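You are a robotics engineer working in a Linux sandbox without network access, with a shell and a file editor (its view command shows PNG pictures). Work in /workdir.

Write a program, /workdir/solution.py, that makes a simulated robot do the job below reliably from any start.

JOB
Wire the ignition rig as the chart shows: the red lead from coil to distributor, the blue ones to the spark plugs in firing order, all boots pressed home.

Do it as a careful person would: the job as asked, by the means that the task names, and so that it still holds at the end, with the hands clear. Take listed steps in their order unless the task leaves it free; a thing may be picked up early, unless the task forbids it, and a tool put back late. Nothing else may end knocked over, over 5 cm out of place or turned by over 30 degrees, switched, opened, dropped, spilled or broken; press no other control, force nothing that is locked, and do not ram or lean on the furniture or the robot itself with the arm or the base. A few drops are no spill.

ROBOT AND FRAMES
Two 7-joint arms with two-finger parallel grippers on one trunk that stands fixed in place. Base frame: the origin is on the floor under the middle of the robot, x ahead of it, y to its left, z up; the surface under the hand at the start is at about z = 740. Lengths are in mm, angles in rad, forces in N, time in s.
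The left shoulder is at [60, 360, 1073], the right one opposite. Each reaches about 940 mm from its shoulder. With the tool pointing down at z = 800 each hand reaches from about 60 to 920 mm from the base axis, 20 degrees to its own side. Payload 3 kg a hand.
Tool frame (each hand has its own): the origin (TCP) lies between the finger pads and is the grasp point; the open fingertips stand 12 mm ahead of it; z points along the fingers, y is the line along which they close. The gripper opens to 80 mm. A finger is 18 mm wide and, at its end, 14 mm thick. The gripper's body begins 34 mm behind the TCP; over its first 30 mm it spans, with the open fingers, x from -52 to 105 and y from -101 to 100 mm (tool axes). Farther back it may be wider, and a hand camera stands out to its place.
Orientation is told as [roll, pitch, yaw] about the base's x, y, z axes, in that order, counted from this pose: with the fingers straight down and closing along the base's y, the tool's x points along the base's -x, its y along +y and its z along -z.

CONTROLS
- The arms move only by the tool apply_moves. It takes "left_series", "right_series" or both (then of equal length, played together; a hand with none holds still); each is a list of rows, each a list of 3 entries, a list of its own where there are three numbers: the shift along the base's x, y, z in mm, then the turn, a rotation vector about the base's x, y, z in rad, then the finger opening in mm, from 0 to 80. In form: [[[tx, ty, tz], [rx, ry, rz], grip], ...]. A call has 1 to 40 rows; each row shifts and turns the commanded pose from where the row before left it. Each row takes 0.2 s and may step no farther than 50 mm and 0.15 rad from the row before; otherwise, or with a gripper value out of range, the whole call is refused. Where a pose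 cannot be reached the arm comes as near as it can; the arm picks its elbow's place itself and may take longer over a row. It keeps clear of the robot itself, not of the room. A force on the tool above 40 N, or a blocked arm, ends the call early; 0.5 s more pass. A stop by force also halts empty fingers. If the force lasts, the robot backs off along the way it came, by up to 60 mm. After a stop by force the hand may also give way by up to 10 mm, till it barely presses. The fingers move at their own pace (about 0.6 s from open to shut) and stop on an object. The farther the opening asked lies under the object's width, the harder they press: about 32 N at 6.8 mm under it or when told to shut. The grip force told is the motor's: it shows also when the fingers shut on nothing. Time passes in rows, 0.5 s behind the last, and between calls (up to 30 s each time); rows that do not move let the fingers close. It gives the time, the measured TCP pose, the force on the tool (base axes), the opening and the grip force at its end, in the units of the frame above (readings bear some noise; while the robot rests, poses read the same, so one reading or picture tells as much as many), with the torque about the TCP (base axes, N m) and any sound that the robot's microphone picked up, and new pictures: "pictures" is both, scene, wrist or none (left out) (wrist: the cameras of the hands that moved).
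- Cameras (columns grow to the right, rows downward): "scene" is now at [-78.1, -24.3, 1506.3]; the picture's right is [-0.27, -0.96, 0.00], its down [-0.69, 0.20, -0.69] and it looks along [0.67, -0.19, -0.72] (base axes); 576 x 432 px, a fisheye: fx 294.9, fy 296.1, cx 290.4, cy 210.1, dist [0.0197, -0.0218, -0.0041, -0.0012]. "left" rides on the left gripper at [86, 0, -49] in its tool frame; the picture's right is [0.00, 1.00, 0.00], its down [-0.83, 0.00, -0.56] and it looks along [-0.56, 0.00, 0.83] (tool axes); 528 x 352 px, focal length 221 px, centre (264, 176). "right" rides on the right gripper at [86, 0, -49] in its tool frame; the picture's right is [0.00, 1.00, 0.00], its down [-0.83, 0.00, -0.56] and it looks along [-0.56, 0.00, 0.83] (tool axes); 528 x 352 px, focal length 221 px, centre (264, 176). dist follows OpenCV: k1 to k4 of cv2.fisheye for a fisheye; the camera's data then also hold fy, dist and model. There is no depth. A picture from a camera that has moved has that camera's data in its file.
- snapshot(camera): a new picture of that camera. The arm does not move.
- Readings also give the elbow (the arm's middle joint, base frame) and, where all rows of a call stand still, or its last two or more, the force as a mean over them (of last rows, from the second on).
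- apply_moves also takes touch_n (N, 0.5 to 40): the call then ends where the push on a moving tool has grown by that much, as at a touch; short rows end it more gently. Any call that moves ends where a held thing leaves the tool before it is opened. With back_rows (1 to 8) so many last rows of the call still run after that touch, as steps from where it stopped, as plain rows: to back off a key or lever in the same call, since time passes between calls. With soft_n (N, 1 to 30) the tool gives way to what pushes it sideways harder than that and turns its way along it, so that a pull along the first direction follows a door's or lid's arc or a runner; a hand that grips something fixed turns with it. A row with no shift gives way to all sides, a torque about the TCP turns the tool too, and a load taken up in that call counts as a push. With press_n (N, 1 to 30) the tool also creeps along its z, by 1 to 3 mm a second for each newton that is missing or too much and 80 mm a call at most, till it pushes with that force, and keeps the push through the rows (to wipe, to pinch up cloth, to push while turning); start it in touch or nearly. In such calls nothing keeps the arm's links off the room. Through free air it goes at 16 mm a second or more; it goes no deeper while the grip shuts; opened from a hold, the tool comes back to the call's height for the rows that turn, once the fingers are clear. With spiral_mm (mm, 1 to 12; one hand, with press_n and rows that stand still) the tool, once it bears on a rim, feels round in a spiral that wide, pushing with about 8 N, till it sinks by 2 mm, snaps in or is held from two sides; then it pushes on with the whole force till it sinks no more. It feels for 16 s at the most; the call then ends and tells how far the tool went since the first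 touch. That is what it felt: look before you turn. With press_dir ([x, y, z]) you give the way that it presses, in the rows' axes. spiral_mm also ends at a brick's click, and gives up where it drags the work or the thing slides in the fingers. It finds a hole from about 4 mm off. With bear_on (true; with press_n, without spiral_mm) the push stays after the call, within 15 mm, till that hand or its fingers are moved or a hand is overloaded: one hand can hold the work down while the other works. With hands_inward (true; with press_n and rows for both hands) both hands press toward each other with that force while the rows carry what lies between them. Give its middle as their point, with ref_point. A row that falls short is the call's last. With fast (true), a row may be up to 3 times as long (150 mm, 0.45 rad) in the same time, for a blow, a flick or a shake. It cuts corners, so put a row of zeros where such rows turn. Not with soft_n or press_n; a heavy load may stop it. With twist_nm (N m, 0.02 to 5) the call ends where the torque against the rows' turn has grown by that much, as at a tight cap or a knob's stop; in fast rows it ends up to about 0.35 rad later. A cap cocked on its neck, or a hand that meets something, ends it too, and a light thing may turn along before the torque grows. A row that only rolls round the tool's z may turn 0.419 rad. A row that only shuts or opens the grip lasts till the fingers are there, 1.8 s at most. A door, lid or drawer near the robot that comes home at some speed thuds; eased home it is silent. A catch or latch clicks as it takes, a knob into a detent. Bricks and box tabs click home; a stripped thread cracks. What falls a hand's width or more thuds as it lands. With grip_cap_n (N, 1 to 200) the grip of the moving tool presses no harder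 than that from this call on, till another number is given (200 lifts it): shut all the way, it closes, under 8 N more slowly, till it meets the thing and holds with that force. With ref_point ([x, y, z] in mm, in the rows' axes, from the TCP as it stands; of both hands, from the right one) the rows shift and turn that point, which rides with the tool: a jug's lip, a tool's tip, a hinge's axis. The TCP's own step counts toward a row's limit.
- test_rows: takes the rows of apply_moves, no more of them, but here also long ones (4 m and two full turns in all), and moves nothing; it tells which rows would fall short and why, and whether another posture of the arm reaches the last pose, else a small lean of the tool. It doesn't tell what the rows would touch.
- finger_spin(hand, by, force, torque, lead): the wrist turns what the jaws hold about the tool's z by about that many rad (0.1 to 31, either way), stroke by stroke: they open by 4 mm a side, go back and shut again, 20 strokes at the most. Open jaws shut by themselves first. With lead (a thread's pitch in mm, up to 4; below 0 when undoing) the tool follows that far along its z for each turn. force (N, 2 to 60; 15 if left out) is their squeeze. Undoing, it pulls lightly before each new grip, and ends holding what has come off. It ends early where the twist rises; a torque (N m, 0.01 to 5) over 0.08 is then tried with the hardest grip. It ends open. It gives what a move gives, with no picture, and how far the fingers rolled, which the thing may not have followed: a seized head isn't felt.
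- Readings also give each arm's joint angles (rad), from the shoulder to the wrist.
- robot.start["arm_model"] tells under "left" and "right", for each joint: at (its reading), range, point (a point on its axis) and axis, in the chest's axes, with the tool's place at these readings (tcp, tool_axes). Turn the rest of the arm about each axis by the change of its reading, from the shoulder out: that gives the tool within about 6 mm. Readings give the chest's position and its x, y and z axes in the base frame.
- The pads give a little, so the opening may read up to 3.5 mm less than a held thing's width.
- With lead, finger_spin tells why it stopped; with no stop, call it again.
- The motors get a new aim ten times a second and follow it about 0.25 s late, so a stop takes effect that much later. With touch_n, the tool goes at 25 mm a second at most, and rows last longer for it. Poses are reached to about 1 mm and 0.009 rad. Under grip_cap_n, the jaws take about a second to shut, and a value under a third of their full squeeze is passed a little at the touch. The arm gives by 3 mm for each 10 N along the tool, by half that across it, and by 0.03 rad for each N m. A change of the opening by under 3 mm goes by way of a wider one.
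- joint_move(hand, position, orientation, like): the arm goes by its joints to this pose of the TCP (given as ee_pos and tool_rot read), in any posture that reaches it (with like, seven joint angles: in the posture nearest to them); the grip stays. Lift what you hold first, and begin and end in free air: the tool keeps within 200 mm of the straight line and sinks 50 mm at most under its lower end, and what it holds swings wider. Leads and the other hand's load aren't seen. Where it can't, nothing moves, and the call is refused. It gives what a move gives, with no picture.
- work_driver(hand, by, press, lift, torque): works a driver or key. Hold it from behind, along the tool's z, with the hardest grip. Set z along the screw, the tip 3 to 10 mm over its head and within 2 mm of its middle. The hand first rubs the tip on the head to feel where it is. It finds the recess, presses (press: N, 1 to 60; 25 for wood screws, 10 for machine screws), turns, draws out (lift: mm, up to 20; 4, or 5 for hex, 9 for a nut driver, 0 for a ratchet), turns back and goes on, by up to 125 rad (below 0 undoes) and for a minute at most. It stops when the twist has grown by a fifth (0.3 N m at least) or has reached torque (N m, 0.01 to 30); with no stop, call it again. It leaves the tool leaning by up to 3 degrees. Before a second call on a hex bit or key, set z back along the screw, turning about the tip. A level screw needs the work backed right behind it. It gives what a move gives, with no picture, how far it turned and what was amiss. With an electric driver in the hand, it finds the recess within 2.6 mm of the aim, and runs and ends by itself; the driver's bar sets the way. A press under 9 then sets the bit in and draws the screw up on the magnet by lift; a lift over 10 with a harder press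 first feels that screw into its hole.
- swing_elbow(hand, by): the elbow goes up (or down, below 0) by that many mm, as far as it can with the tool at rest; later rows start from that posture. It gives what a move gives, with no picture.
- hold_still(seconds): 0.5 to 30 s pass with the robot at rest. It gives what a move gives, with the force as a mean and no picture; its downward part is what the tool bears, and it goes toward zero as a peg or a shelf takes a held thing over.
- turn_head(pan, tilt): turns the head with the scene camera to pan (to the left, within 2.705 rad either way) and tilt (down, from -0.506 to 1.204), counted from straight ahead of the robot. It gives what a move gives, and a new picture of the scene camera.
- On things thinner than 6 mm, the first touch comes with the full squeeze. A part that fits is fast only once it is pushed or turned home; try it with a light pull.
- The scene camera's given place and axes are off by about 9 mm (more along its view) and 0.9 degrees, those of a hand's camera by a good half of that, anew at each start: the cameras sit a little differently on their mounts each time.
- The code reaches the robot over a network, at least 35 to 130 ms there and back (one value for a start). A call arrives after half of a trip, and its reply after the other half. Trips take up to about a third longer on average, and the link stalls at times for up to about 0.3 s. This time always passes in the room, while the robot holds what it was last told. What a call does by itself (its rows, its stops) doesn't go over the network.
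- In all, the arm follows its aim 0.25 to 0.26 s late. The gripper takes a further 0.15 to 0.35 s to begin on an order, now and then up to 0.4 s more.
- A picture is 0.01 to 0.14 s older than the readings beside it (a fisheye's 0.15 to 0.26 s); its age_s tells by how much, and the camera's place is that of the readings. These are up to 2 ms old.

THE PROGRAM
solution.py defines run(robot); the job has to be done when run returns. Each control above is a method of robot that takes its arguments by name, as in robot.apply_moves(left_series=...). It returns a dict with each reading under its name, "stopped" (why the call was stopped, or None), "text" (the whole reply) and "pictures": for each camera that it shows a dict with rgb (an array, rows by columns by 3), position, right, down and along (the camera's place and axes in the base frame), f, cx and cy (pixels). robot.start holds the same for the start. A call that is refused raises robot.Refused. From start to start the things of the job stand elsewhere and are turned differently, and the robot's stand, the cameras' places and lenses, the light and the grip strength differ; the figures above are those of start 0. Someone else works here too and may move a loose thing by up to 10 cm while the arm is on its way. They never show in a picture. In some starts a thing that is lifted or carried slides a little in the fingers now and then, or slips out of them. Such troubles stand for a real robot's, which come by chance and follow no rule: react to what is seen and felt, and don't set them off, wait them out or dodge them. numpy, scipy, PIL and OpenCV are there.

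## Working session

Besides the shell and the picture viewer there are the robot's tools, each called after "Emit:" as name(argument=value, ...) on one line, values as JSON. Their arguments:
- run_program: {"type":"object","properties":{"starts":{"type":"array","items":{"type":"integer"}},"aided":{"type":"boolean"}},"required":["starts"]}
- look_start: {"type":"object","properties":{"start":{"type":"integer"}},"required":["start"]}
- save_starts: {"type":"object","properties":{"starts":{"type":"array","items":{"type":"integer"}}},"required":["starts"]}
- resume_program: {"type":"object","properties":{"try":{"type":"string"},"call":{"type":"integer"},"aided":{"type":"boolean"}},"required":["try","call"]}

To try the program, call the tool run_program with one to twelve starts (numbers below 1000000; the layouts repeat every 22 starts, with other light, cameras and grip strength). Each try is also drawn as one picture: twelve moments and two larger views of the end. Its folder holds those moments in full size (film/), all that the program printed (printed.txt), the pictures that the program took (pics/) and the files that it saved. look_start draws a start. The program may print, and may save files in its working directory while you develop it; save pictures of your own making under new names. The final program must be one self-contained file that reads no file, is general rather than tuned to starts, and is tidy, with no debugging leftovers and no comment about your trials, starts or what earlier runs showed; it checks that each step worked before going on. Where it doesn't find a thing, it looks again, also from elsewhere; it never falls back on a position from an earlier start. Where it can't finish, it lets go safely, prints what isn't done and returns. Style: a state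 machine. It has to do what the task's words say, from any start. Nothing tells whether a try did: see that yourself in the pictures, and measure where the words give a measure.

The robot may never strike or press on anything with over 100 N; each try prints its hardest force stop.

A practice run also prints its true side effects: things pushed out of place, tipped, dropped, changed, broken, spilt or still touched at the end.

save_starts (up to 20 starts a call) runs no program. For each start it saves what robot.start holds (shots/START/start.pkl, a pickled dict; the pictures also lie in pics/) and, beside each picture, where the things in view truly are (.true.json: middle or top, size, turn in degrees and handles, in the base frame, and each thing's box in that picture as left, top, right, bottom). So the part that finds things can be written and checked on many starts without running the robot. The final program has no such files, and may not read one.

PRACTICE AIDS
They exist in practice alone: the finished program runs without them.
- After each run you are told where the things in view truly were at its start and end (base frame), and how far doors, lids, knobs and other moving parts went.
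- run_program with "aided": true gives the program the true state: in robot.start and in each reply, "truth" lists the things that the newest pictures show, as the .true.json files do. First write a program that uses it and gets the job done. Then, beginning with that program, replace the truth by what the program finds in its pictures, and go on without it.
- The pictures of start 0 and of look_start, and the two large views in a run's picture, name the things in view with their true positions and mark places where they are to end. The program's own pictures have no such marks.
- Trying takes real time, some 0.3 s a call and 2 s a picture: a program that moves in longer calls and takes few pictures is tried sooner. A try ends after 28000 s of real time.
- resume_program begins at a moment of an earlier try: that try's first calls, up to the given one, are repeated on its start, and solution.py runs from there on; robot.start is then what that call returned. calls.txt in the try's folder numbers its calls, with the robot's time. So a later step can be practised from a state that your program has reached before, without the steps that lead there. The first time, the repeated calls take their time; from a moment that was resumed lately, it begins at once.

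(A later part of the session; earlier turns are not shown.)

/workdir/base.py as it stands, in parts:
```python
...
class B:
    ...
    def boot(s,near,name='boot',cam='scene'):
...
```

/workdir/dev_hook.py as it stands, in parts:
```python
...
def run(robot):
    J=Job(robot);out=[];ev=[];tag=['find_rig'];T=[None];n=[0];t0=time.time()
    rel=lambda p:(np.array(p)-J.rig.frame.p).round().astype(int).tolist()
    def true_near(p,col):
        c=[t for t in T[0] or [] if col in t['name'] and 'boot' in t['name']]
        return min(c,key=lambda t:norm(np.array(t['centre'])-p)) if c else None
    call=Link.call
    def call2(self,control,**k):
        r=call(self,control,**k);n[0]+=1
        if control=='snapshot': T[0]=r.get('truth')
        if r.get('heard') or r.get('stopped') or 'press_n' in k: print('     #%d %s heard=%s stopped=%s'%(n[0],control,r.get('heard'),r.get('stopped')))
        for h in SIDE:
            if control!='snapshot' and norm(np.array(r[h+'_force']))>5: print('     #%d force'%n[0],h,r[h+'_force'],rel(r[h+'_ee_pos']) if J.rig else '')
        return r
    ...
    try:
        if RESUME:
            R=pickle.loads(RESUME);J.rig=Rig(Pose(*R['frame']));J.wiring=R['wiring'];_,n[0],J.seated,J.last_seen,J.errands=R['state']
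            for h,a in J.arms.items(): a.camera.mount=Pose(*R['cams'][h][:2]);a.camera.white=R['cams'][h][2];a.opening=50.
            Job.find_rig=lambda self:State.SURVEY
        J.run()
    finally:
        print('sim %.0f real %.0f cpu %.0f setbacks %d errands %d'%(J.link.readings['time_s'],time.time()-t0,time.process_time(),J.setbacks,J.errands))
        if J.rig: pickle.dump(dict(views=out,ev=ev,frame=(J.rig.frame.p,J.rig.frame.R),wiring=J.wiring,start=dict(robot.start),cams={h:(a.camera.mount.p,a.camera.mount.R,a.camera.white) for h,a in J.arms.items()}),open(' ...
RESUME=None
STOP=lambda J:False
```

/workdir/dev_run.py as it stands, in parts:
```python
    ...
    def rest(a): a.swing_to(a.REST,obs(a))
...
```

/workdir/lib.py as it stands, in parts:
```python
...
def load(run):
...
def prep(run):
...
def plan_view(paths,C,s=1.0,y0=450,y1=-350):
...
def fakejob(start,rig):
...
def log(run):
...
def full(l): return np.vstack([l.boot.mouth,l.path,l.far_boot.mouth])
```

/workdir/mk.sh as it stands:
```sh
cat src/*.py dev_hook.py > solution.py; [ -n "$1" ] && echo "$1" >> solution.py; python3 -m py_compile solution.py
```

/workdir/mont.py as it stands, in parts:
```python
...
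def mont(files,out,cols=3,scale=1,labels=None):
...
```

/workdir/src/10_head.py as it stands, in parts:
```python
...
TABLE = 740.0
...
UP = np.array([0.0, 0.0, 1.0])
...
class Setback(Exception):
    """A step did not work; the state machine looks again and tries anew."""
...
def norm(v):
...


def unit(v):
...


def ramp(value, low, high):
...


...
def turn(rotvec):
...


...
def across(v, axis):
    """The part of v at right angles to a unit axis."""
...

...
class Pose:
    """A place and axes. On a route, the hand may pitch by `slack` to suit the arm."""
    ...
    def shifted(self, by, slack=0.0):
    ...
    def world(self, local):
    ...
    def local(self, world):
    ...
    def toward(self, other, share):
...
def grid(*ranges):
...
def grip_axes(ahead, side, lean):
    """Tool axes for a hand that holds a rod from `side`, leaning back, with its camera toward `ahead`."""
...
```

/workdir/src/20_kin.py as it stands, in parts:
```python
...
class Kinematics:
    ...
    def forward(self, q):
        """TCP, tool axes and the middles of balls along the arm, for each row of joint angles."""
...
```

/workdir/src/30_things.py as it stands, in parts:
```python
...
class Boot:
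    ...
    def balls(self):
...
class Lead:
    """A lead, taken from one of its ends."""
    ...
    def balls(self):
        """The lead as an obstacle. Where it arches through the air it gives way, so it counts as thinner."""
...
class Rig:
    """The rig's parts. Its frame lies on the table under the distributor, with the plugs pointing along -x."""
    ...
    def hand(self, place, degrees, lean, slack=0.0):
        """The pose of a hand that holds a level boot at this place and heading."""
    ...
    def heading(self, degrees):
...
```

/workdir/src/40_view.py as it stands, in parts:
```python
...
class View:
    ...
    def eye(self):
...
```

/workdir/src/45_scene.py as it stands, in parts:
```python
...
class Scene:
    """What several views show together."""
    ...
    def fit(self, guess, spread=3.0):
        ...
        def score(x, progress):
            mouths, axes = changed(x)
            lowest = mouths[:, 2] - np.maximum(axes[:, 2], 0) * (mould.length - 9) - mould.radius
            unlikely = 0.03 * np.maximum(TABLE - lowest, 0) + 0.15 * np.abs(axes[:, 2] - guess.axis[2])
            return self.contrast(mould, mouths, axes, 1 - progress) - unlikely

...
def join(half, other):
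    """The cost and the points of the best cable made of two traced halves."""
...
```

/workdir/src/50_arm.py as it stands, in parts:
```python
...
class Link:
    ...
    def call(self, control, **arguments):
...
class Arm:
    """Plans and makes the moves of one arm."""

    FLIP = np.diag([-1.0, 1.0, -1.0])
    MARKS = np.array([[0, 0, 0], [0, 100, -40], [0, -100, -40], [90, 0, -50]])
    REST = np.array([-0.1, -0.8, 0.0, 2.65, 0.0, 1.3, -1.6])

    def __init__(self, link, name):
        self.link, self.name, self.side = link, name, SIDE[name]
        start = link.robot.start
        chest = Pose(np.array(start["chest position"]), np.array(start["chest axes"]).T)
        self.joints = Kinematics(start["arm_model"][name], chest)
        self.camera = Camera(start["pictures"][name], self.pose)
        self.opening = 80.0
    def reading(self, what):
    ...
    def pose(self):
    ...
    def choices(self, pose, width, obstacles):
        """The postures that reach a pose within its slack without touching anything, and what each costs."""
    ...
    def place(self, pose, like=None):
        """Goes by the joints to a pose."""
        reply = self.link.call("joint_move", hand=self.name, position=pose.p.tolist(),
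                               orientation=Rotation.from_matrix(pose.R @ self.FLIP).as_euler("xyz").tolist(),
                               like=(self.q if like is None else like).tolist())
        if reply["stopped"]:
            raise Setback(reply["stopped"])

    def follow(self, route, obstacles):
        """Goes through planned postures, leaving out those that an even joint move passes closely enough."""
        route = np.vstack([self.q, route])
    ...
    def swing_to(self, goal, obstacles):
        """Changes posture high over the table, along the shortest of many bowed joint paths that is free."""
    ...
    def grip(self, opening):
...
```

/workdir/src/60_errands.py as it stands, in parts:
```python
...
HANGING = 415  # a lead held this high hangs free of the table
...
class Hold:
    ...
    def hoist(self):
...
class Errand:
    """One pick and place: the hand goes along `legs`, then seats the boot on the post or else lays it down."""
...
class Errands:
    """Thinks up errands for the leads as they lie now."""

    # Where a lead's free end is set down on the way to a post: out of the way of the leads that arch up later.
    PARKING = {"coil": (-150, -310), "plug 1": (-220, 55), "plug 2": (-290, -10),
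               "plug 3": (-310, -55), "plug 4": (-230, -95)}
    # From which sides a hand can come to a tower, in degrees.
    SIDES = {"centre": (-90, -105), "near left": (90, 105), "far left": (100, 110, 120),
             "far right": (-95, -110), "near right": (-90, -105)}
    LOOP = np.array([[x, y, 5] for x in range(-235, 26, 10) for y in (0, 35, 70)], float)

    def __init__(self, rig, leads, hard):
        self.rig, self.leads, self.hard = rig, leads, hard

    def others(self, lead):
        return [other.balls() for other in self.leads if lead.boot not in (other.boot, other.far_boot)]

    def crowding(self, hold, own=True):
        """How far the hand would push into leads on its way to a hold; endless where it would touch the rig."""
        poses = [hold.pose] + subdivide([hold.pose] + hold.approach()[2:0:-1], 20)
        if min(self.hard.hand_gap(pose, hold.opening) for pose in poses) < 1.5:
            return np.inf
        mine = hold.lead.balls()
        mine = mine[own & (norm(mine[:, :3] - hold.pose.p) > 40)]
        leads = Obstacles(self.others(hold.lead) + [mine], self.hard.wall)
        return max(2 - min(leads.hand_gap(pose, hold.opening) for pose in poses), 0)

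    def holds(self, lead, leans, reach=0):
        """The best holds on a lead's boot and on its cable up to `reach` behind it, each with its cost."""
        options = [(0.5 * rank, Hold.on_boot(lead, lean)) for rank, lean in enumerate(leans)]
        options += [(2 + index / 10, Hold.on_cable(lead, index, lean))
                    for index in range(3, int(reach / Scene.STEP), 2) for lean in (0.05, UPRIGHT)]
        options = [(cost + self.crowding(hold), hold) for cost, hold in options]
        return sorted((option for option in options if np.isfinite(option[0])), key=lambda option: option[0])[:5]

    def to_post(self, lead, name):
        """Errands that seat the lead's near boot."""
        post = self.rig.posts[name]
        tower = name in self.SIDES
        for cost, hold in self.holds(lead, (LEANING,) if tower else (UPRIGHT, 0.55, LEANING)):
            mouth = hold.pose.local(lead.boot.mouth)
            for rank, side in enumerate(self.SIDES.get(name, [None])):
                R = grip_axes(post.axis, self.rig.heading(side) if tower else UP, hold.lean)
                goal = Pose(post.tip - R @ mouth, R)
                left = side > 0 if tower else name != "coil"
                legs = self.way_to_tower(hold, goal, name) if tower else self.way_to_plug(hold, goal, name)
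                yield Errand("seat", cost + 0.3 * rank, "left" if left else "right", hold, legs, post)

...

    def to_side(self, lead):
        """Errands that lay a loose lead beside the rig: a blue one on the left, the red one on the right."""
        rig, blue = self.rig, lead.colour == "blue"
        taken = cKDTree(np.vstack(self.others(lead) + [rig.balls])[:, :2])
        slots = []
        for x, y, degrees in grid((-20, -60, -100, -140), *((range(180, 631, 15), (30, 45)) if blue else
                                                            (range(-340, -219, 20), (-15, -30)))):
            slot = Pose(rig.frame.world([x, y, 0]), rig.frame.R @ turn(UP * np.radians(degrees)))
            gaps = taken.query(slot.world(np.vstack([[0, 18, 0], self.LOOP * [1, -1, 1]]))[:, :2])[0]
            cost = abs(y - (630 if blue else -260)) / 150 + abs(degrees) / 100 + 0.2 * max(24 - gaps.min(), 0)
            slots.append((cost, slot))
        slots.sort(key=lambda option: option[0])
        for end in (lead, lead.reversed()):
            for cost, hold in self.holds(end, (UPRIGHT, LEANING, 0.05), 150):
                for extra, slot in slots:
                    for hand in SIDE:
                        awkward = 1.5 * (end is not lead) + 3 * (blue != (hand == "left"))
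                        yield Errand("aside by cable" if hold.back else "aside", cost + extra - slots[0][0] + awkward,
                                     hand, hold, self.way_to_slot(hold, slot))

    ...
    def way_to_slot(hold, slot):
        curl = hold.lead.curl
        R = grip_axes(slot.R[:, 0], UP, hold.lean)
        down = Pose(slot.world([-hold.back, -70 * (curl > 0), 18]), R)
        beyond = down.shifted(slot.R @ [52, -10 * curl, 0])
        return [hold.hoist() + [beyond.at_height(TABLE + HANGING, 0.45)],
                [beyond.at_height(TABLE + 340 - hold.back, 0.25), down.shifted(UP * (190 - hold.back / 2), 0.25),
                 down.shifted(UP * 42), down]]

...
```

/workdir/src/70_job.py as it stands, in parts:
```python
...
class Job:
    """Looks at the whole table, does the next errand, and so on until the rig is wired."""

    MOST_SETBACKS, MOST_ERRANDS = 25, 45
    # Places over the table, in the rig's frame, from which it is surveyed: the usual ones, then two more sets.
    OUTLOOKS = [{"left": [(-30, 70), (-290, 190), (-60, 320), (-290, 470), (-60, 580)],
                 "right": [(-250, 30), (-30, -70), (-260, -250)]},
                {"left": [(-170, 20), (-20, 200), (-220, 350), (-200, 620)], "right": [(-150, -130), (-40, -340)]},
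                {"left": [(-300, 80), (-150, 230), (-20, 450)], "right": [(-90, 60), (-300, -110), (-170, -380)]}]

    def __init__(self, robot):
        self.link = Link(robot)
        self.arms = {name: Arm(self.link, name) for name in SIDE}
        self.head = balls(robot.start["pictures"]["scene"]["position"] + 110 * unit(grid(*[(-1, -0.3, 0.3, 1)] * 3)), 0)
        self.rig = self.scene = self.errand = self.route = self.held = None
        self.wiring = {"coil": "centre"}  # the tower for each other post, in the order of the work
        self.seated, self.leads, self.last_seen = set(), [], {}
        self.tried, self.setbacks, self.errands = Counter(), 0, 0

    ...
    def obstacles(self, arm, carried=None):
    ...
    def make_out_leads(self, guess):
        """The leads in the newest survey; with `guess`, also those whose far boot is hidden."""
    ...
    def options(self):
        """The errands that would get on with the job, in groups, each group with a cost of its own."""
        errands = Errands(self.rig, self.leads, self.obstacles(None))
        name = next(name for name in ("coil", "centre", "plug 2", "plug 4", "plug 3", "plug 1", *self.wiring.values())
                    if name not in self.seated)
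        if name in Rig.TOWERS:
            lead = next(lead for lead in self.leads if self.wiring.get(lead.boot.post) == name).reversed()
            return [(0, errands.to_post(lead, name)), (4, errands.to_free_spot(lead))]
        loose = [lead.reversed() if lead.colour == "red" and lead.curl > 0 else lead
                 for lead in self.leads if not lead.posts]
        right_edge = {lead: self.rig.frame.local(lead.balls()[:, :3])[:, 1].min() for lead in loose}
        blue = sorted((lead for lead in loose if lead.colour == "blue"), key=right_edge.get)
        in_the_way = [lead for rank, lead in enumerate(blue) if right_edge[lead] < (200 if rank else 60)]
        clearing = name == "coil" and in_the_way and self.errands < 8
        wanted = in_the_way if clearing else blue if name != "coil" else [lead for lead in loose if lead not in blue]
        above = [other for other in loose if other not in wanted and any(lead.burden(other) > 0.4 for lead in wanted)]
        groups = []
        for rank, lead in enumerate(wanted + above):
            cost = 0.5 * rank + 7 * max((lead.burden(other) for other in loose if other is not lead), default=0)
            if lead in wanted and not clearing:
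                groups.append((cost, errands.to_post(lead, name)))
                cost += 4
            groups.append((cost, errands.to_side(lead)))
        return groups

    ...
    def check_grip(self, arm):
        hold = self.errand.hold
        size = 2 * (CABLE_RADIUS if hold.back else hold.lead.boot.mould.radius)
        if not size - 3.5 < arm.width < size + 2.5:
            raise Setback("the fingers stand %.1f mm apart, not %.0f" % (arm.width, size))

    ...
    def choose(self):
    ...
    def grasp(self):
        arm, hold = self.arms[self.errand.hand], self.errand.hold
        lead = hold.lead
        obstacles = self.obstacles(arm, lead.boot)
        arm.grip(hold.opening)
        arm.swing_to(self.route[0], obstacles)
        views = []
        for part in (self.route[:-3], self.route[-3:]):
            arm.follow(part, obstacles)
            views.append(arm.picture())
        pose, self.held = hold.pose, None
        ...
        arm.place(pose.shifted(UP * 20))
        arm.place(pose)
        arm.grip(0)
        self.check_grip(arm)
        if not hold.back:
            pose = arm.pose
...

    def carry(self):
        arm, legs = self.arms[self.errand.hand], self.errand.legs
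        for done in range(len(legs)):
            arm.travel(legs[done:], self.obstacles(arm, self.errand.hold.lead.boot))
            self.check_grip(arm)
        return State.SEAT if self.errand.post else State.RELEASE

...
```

View /workdir/v/a.png

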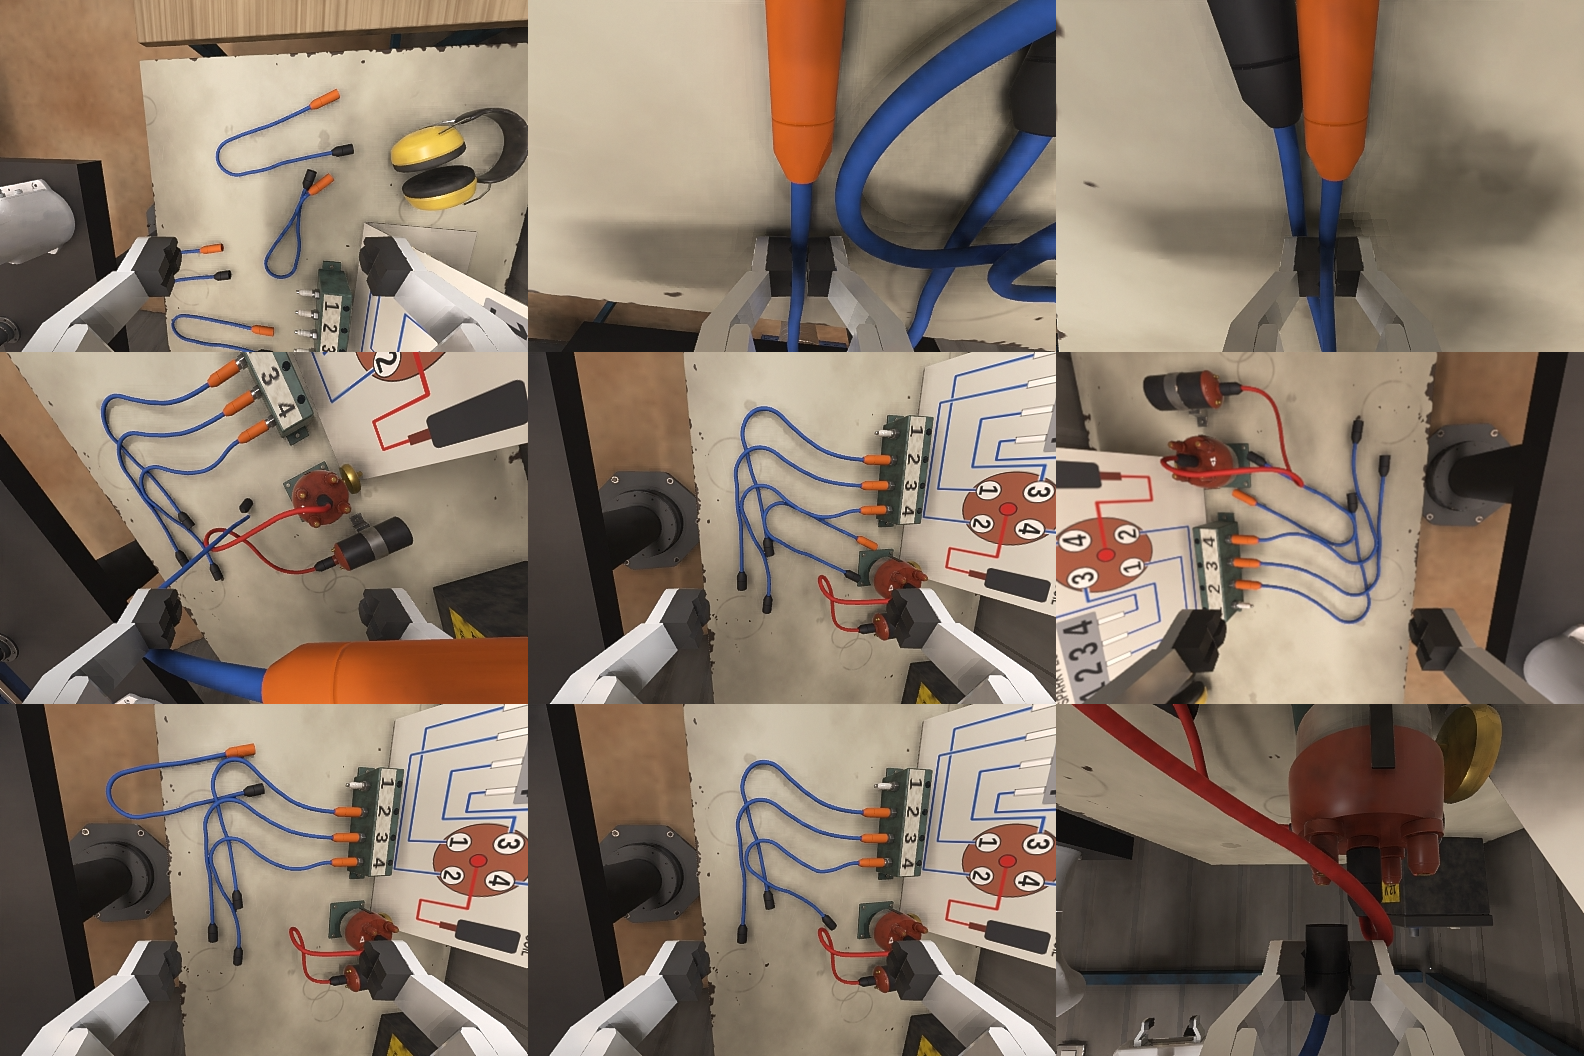

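```bash
cd /workdir && grep -n "near left" runs/019_start3/printed.txt | head -4 | cut -c1-150; awk '/seat near left/{c++} c==1' runs/019_start3/printed.txt | head -12 | cut -c1-170; cat > t.py <<'E'
from lib import *
d=log('019_start3');g=d['tag']
ks=[k for k in d['L'] if all(l.posts for l in d['L'][k])];print(ks)
ks=[9,ks[0],ks[1],ks[3]]
c=[v for v in d['V'] if v.tag.startswith('carried') and int(v.tag[7:])>ks[1] and v.tool.p[2]>850];print([v.tag for v in c])
mont([plan_view([full(l) for l in d['L'][k]],d['C'],.95,380,-170)[:400] for k in ks[1:]]+[v.rgb for v in c[:3]],'v/a.png',3)
E
python3 t.py
```

```text
172:E34 seat near left left lean 0.72 back 0 cost 5.6 from [-222, 79, 31] to [-22, 30, 159] cpu 1
182:seat: the boot does not go home on the near left
185:E35 seat near left left lean 0.72 back 0 cost 6.5 from [-221, 77, 29] to [-22, 30, 159] cpu 1
191:seat: the boot does not go home on the near left
E34 seat near left left lean 0.72 back 0 cost 5.6 from [-222, 79, 31] to [-22, 30, 159] cpu 1
     #1340 force left [2.0, 0.4, 6.1] [-222, 80, 34]
     #1341 force left [-1.0, -0.5, 5.4] [-223, 79, 33]
    gripped w 17.7 true-held [-0.5  0.3  0.7] tilt 89 vs 90
     #1346 force left [1.3, 3.7, -4.6] [-21, 31, 237]
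     #1347 force left [-1.0, 7.4, 5.8] [-21, 33, 163]
    carried w 17.7 true-held [0.6 0.5 0.8] tilt 2 vs 1
     #1349 force left [0.8, 7.4, 10.4] [-19, 35, 147]
     #1350 apply_moves heard=None stopped=stopped in row 5 (left hand): it sank and bears again, or is held from two sides; the commanded pose is now the measured one
     #1350 force left [-0.4, 1.5, 6.0] [-13, 41, 141]
seat: the boot does not go home on the near left
     #1353 force left [0.9, 3.8, -3.5] [-38, 36, 241]
[33, 34, 35, 36]
['carried34', 'carried35', 'carried37']Traceback (most recent call last):
  File "/workdir/t.py", line 6, in <module>
    mont([plan_view([full(l) for l in d['L'][k]],d['C'],.95,380,-170)[:400] for k in ks[1:]]+[v.rgb for v in c[:3]],'v/a.png',3)
          ~~~~~~~~~^^^^^^^^^^^^^^^^^^^^^^^^^^^^^^^^^^^^^^^^^^^^^^^^^^
  File "/workdir/lib.py", line 36, in plan_view
    for y in range(-300,y0,100): im[:,int((y0-y)*s)]=70;cv2.putText(im,str(y),(int((y0-y)*s),10),0,.35,(200,200,200))
                                 ~~^^^^^^^^^^^^^^^^^
IndexError: index 646 is out of bounds for axis 1 with size 522
```

View /workdir/v/a.png

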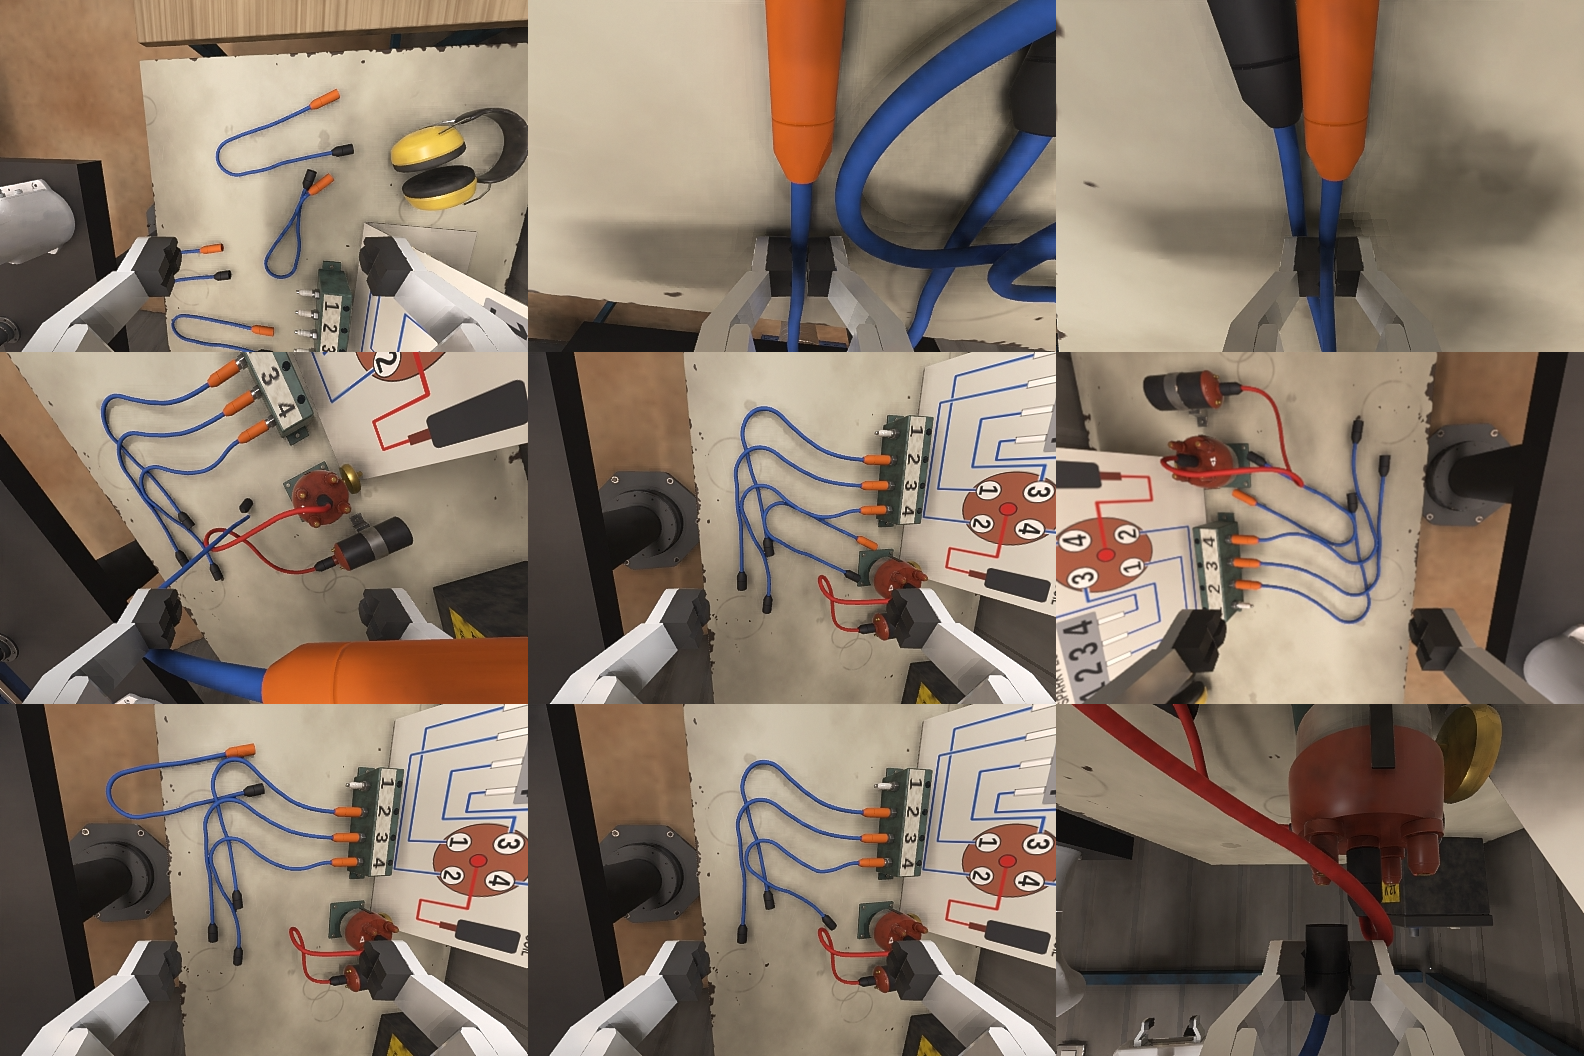

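```bash
cd /workdir && sed -i 's/for y in range(-300,y0,100)/for y in range((y1\/\/100+1)*100,y0,100)/' lib.py && cat >> lib.py <<'E'
import os
if os.path.exists('/workdir/v/a.png'): os.remove('/workdir/v/a.png')
E
python3 t.py
```

```text
[33, 34, 35, 36]
['carried34', 'carried35', 'carried37']
```

View /workdir/v/a.png

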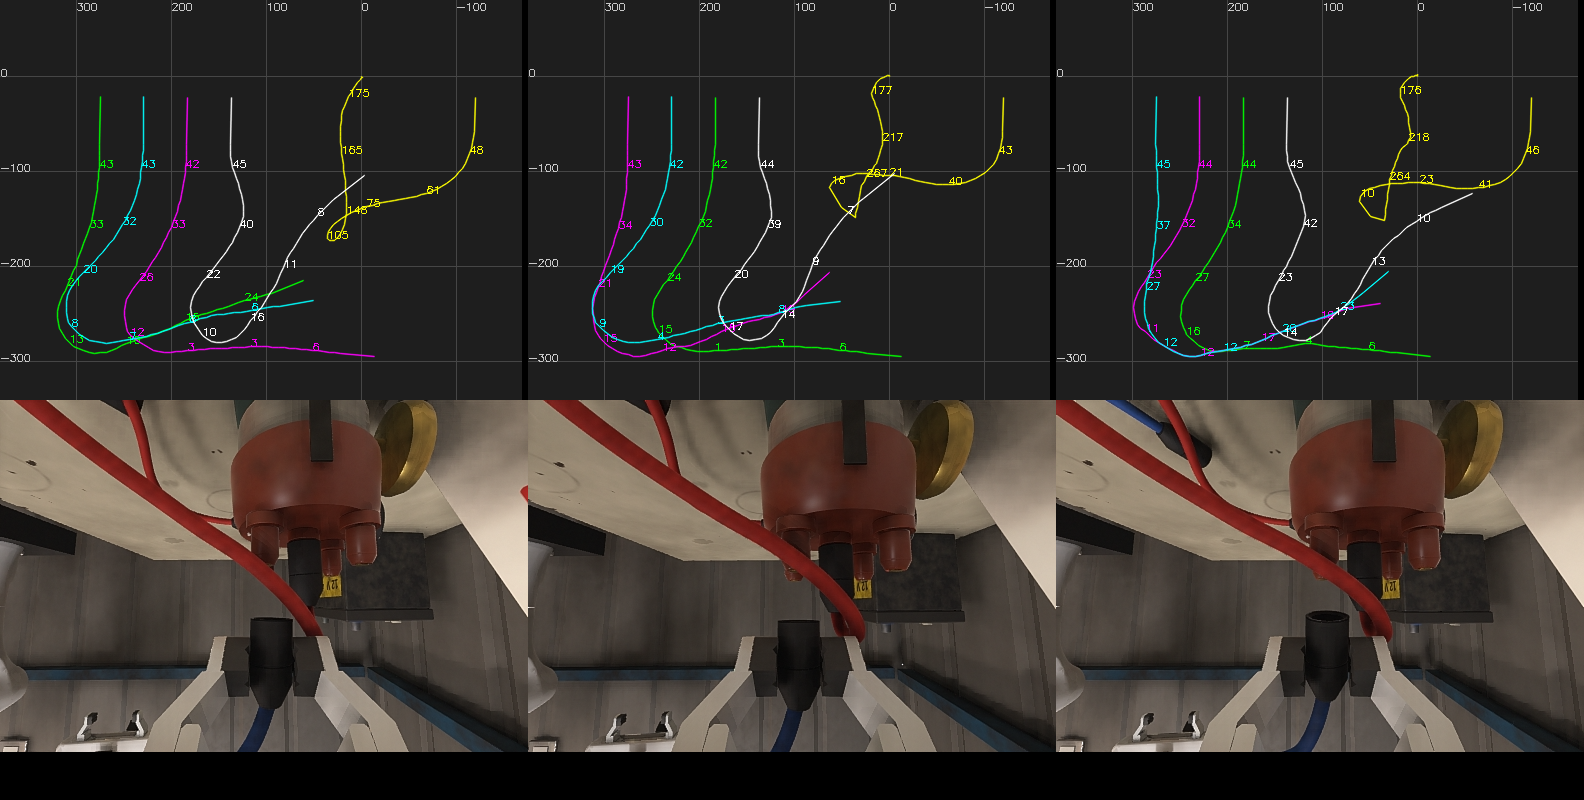

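```bash
cd /workdir
cat > t.py <<'E'
from lib import *
s=pickle.load(open('shots/0/start.pkl','rb'))
for cap in ((757,-209),(657,-209),(757,-109)):
    J=fakejob(s,Rig(Pose(np.array([*cap,740.]),np.eye(3))));a=J.arms['left'];O=J.obstacles(a);print(cap)
    for yaw in (-30,-60):
        print(yaw,[[next((y for y in range(-160,200,10) if len(a.choices(J.rig.hand((-151,y,z),yaw,lean),18,O)[0])),None) for lean in (.35,.55,.72,1.0)] for z in (415,340)])
E
python3 t.py
```

```text
(757, -209)
-30 [[-40, -90, -100, -90], [-70, -110, -120, -110]]
-60 [[-50, -100, -140, -140], [-80, -120, -150, -160]]
(657, -209)
-30 [[-30, -40, -40, -40], [-40, -40, -50, -70]]
-60 [[-60, -70, -80, -90], [-70, -90, -100, -100]]
(757, -109)
-30 [[-140, -160, -160, -160], [-160, -160, -160, -160]]
-60 [[-150, -160, -160, -160], [-160, -160, -160, -160]]
```

```bash
cd /workdir && python3 - <<'E'
def sub(f,*pairs):
    s=open(f).read()
    for a,b in pairs:
        assert a in s,(f,a)
        s=s.replace(a,b)
    open(f,'w').write(s)
open('ed.py','w').write('''def sub(f,*pairs):
    import glob
    f=glob.glob('src/%s*'%f)[0] if f.isdigit() else f
    s=open(f).read()
    for p in pairs:
        assert p[0] in s,(f,p[0])
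        if len(p)==2: s=s.replace(*p)
        else:
            i=s.index(p[0]);j=s.index(p[1],i) if p[1] else len(s);s=s[:i]+p[2]+s[j:]
    open(f,'w').write(s)
''')
from ed import sub
sub('45',("""            unlikely = 0.03 * np.maximum(TABLE - lowest, 0) + 0.15 * np.abs(axes[:, 2] - guess.axis[2])
""","""            unlikely = np.interp(lowest - TABLE, (-20, 0, 10), (0.6, 0, 0.04)) + 0.15 * np.abs(axes[:, 2])
"""))
sub('50',("REST = np.array([-0.1, -0.8, 0.0, 2.65, 0.0, 1.3, -1.6])","REST = np.array([-0.1, -1.1, 0.0, 2.85, 0.0, 1.2, -1.6])"),
("""            raise Setback(reply["stopped"])
""","""            raise Setback(reply["stopped"])
        if self.opening == 0 and norm(self.reading("force")) > max(before + 1, 8):
            raise Setback("the lead is caught on something")
"""),
("""        reply = self.link.call("joint_move",""","""        before = norm(self.reading("force"))
        reply = self.link.call("joint_move","""))
sub('60',("""        mine = hold.lead.balls()
        mine = mine[own & (norm(mine[:, :3] - hold.pose.p) > 40)]
""","""        mine = hold.lead.balls()
        held = norm(mine[:, :3] - hold.pose.p).argmin()
        mine = mine[own & (np.abs(np.arange(len(mine)) - held) > 7)]
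"""),
("            for rank, side in enumerate(self.SIDES","    def to_side",'''            if tower:
                for rank, degrees in enumerate(self.SIDES[name]):
                    side = self.rig.heading(degrees)
                    R = grip_axes(post.axis, side, hold.lean)
                    legs = self.way_to_tower(hold, Pose(post.tip - R @ mouth, R), side)
                    yield Errand("seat", cost + 0.3 * rank, "left" if degrees > 0 else "right", hold, legs, post)
            else:
                R = grip_axes(post.axis, UP, hold.lean)
                for short in (0, 25, 50, 100):
                    legs = self.way_to_plug(hold, Pose(post.tip - R @ mouth, R), np.add(self.PARKING[name], (0, short)))
                    yield Errand("seat", cost + short / 35, "right" if name == "coil" else "left", hold, legs, post)

    def way_to_plug(self, hold, goal, parking):
        """Lifts the lead off the table, sets its free end down where it is to wait, and goes on to the post."""
        rig, lean = self.rig, hold.lean
        x, y = parking + (79, -27)
        row = rig.frame.local(goal.p)[1]
        return [hold.hoist() + [rig.hand((x, y, HANGING), -30, lean, 0.25)],
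                [rig.hand((x, y, 340), -30, lean, 0.25), rig.hand((x, y + 70, 260), -30, lean, 0.25),
                 rig.hand((-130, row, 160), -15, lean), goal.shifted(40 * (UP - rig.ahead)), goal.shifted(-15 * rig.ahead)]]

    def way_to_tower(self, hold, goal, side):
        """Comes to the tower from the side, so that leads over it are nudged away and not trapped under the boot."""
        halfway = hold.pose.toward(goal, 0.5).R
        if hold.lead.colour == "red":
            way = [hold.pose.shifted(UP * 45), Pose(self.rig.frame.world([-150, -170, 150]), halfway, 0.7),
                   goal.shifted(70 * (side + UP - self.rig.ahead), 0.45)]
        elif side[1] > 0:
            way = hold.hoist()[:2] + [Pose(self.rig.frame.world([-140, 100, 250]), halfway, 0.7),
                                      goal.shifted(60 * side + 100 * UP, 0.25)]
        else:
            way = hold.hoist()[:2] + [Pose(self.rig.frame.world([-190, -40, 260]), halfway, 0.7),
                                      goal.shifted(35 * side + 90 * UP - 50 * self.rig.ahead, 0.45)]
        return [way + [goal.shifted(35 * side + 20 * UP), goal.shifted(10 * UP)]]

'''),
("""        slots = []
        for x, y, degrees in grid(""","        slots.sort(","""        places = np.vstack([grid((-20, -60, -100), range(420, 631, 15), (25, 40)), grid([-130], range(230, 400, 20), [5])])
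        slots = []
        for x, y, degrees in places if blue else grid((-60, -100, -140), range(-340, -219, 20), (-15, -30)):
            slot = Pose(rig.frame.world([x, y, 0]), rig.frame.R @ turn(UP * np.radians(degrees)))
            gaps = taken.query(slot.world(self.LOOP)[:, :2])[0]
            crowded = np.maximum(np.where(self.LOOP[:, 0] > -30, 40, 12) - gaps, 0).max()
            slots.append((abs(y - (630 if blue else -260)) / 150 + abs(degrees) / 100 + 0.15 * crowded, slot))
"""),
("for y in (0, 35, 70)]","for y in (0, -30, -60, -90)]"),
("slot.R @ [52, -10 * curl, 0]","slot.R @ [52, 35 * curl, 0]"),
("""        options = [(cost + self.crowding(hold), hold) for cost, hold in options]
""","""        options = [(cost + self.crowding(hold) + sum(3 for miss in self.misses if norm(miss - hold.pose.p) < 10), hold)
                   for cost, hold in options]
"""),
("""leads, hard):
        self.rig, self.leads, self.hard = rig, leads, hard""","""leads, hard, misses):
        self.rig, self.leads, self.hard, self.misses = rig, leads, hard, misses"""))
sub('70',("self.obstacles(None))","self.obstacles(None), self.misses)"),
("self.tried, self.setbacks, self.errands = Counter(), 0, 0","self.tried, self.misses, self.setbacks, self.errands = Counter(), [], 0, 0"),
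("(-60, 320), (-290, 470), (-60, 580)]","(-40, 330), (-290, 450), (-10, 560), (-200, 670)]"),
("(-220, 350), (-200, 620)]","(-220, 350), (-130, 520)]"),
("        right_edge = {","        clearing =","""        ends = {lead: self.rig.frame.local([lead.boot.middle, lead.far_boot.middle]) for lead in loose}
        leftness = {lead: np.min(ends[lead][:, 1] + 0.3 * np.minimum(ends[lead][:, 0] + 100, 0)) for lead in loose}
        blue = sorted((lead for lead in loose if lead.colour == "blue"), key=leftness.get)
        in_the_way = [lead for rank, lead in enumerate(blue) if leftness[lead] < (300 if rank else 40)]
"""),
("""            cost = 0.5 * rank + 7""","""            cost = 0.5 * rank + 3 * (leftness[lead] > 300)
            cost += 7"""),
("""        arm.place(pose)
        arm.grip(0)
        self.check_grip(arm)
""","""        self.misses.append(pose.p)
        arm.place(pose)
        if norm(arm.reading("force")) > 14:
            raise Setback("a finger has come down on something")
        arm.grip(0)
        self.check_grip(arm)
        self.misses.pop()
"""),
("size - 3.5 < arm.width","size - 2.5 < arm.width"),
("""        for done in range(len(legs)):
""","""        for done in range(len(legs)):
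            if done:
                self.link.call("hold_still", seconds=2.0)  # the hanging lead stops swinging
"""))
sub('dev_hook.py',("    J=Job(robot);","""    global print
    lines=[];say=print;print=lambda *a:lines.append(' '.join(map(str,a)))
    Job.MOST_SETBACKS,Job.MOST_ERRANDS=LIMITS
    J=Job(robot);"""),
("        r=call(self,control,**k);n[0]+=1\n","""        if control=='hold_still' and T[0] and HANG:
            P=J.arms[J.errand.hand].pose;H=[]
            for i in range(5):
                H+=[((np.array(t['centre'])-P.p)@grip_axes(unit(across(P.R[:,0],UP)),UP,0)*[1,-1,-1]).round().astype(int).tolist() for t in robot.snapshot(camera='scene')['truth'] if 'boot' in t['name'] and 2<t['tilt']<75 and 150<norm(np.array(t['centre'])-P.p)<450];n[0]+=1
                if i==2: robot.hold_still(seconds=1.5);n[0]+=1
            print('    hang',H);k['seconds']=.5
        r=call(self,control,**k);n[0]+=1
"""),
("        J.run()\n","        if HANG: robot.turn_head(pan=0.2,tilt=0.85);n[0]+=1\n        J.run()\n"),
("        if J.rig: pickle","        open('log.txt','w').write('\\n'.join(lines)+'\\n');say('\\n'.join(l[:100] for l in lines[-2:]))\n        if J.rig: pickle"),
("RESUME=None","RESUME=None\nHANG=False\nLIMITS=5,19"),
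("or 'press_n' in k: print","""and 'press_n' not in k: print"""),
("(n[0],control,r.get('heard'),r.get('stopped'))","(n[0],control,r.get('heard'),str(r.get('stopped'))[:70] if 'press_n' not in k else '')"))
E
cat >> lib.py <<'E'
def moved(leads,by):
    mb=lambda b:Boot(b.mould,b.mouth+by,b.axis,b.post)
    return [Lead(l.colour,mb(l.boot),mb(l.far_boot),l.path+by) for l in leads]
CAPS=[(607,-109),(607,-59),(657,-209),(657,-9),(707,-159),(707,-9),(757,-209),(757,-109)]
E
cat > t.py <<'E'
from lib import *
d=log('019_start3')
e=prep('018');J=fakejob(e['start'],e['rig']);J.scene=Scene([v for v in e['V'] if v.tag=='s2']);J.seated={'coil','centre',*Rig.PLUGS};P=moved(J.make_out_leads(False),d['C']-e['rig'].frame.p)
a=J.arms['right'];print(a.pose.p,a.joints.forward(a.REST[None])[2][0,1:3].mean(0))
for cap in CAPS:
    c=np.array([*cap,740.]);J=fakejob(d['start'],Rig(Pose(c,np.eye(3))));o=[]
    for k,more in ((3,[]),(4,[]),(5,[]),(6,[]),(8,[]),(0,[]),(0,['near left']),(0,['near left','far left']),(0,['near left','far left','far right'])):
        J.leads=moved(d['L'][k] if k else P,c-d['C']);J.seated=set(d['S'][k][2]) if k else {'coil','centre',*Rig.PLUGS,*more};J.errands=9;J.tried=Counter({x:30 for x in('draw','draw by cable','aside','aside by cable')})
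        try: J.choose();x=J.errand;o.append('%s %.2f %s'%(x.post.name if x.post else x.kind,x.hold.lean,round(x.legs[0][-1].p[1]-c[1]) if len(x.legs)>1 else round(np.degrees(np.arctan2(-x.legs[0][-1].R[1,2],-x.legs[0][-1].R[0,2])))))
        except Setback as s: o.append('NONE')
    print(cap,' | '.join(o))
E
sh mk.sh "HANG=True"; python3 t.py
```

```text
[606.82 -59.68 740.05] 0.23738258077033608
[ 332.84 -387.31 1116.22] [-182.95 -335.76 1289.84]
(607, -109) coil 0.35 -337 | centre 0.72 -90 | plug 2 0.35 -37 | plug 4 0.35 -122 | plug 3 0.35 -82 | draw 0.05 127 | far left 0.72 100 | far right 0.72 -95 | near right 0.72 -90
(607, -59) coil 0.35 -337 | centre 0.72 -90 | plug 2 0.35 -37 | plug 4 0.35 -122 | plug 3 0.35 -82 | near left 0.72 90 | far left 0.72 100 | far right 0.72 -95 | near right 0.72 -90
(657, -209) aside 0.72 -307 | centre 0.72 -90 | plug 2 0.55 -37 | plug 4 0.35 -22 | plug 3 0.35 -32 | near left 0.72 90 | far left 0.72 100 | far right 0.72 -95 | near right 0.72 -90
(657, -9) coil 0.35 -337 | centre 0.72 -90 | plug 2 0.35 -37 | plug 4 0.35 -122 | plug 3 0.35 -82 | near left 0.72 90 | far left 0.72 100 | far right 0.72 -95 | near right 0.72 -90
(707, -159) coil 0.35 -337 | centre 0.72 -90 | plug 2 0.35 -37 | plug 4 0.35 -122 | plug 3 0.35 -82 | near left 0.72 90 | far left 0.72 100 | far right 0.72 -95 | near right 0.72 -90
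(707, -9) coil 0.35 -337 | centre 0.72 -90 | plug 2 0.35 -37 | plug 4 0.35 -122 | plug 3 0.35 -82 | near left 0.72 90 | far left 0.72 100 | far right 0.72 -95 | near right 0.72 -90
(757, -209) coil 0.72 -287 | centre 0.72 -90 | plug 2 0.35 -37 | plug 4 0.55 -122 | plug 3 0.35 -57 | near left 0.72 90 | far left 0.72 110 | far right 0.72 -95 | near right 0.72 -90
(757, -109) coil 0.35 -337 | centre 0.72 -90 | plug 2 0.35 -37 | plug 4 0.35 -122 | plug 3 0.35 -82 | near left 0.72 90 | far left 0.72 100 | far right 0.72 -95 | near right 0.72 -90
```

```bash
cd /workdir && python3 - <<'E'
from ed import sub
sub('50',("self.swing_to(self.REST,","self.swing_to(self.rest,"),("        self.opening = 80.0\n","        self.opening, self.rest = 80.0, self.REST.copy()\n"))
sub('70',("arm.REST","arm.rest"),("""        self.rig = Rig(Pose(place, np.eye(3)))
""","""        self.rig = Rig(Pose(place, np.eye(3)))
        self.arms["right"].rest[0] = Arm.REST[0] - 0.55 * ramp(-place[1], 40, 210)  # room for the left arm
"""))
E
sh mk.sh "HANG=True"
```

```text
(no output)
```

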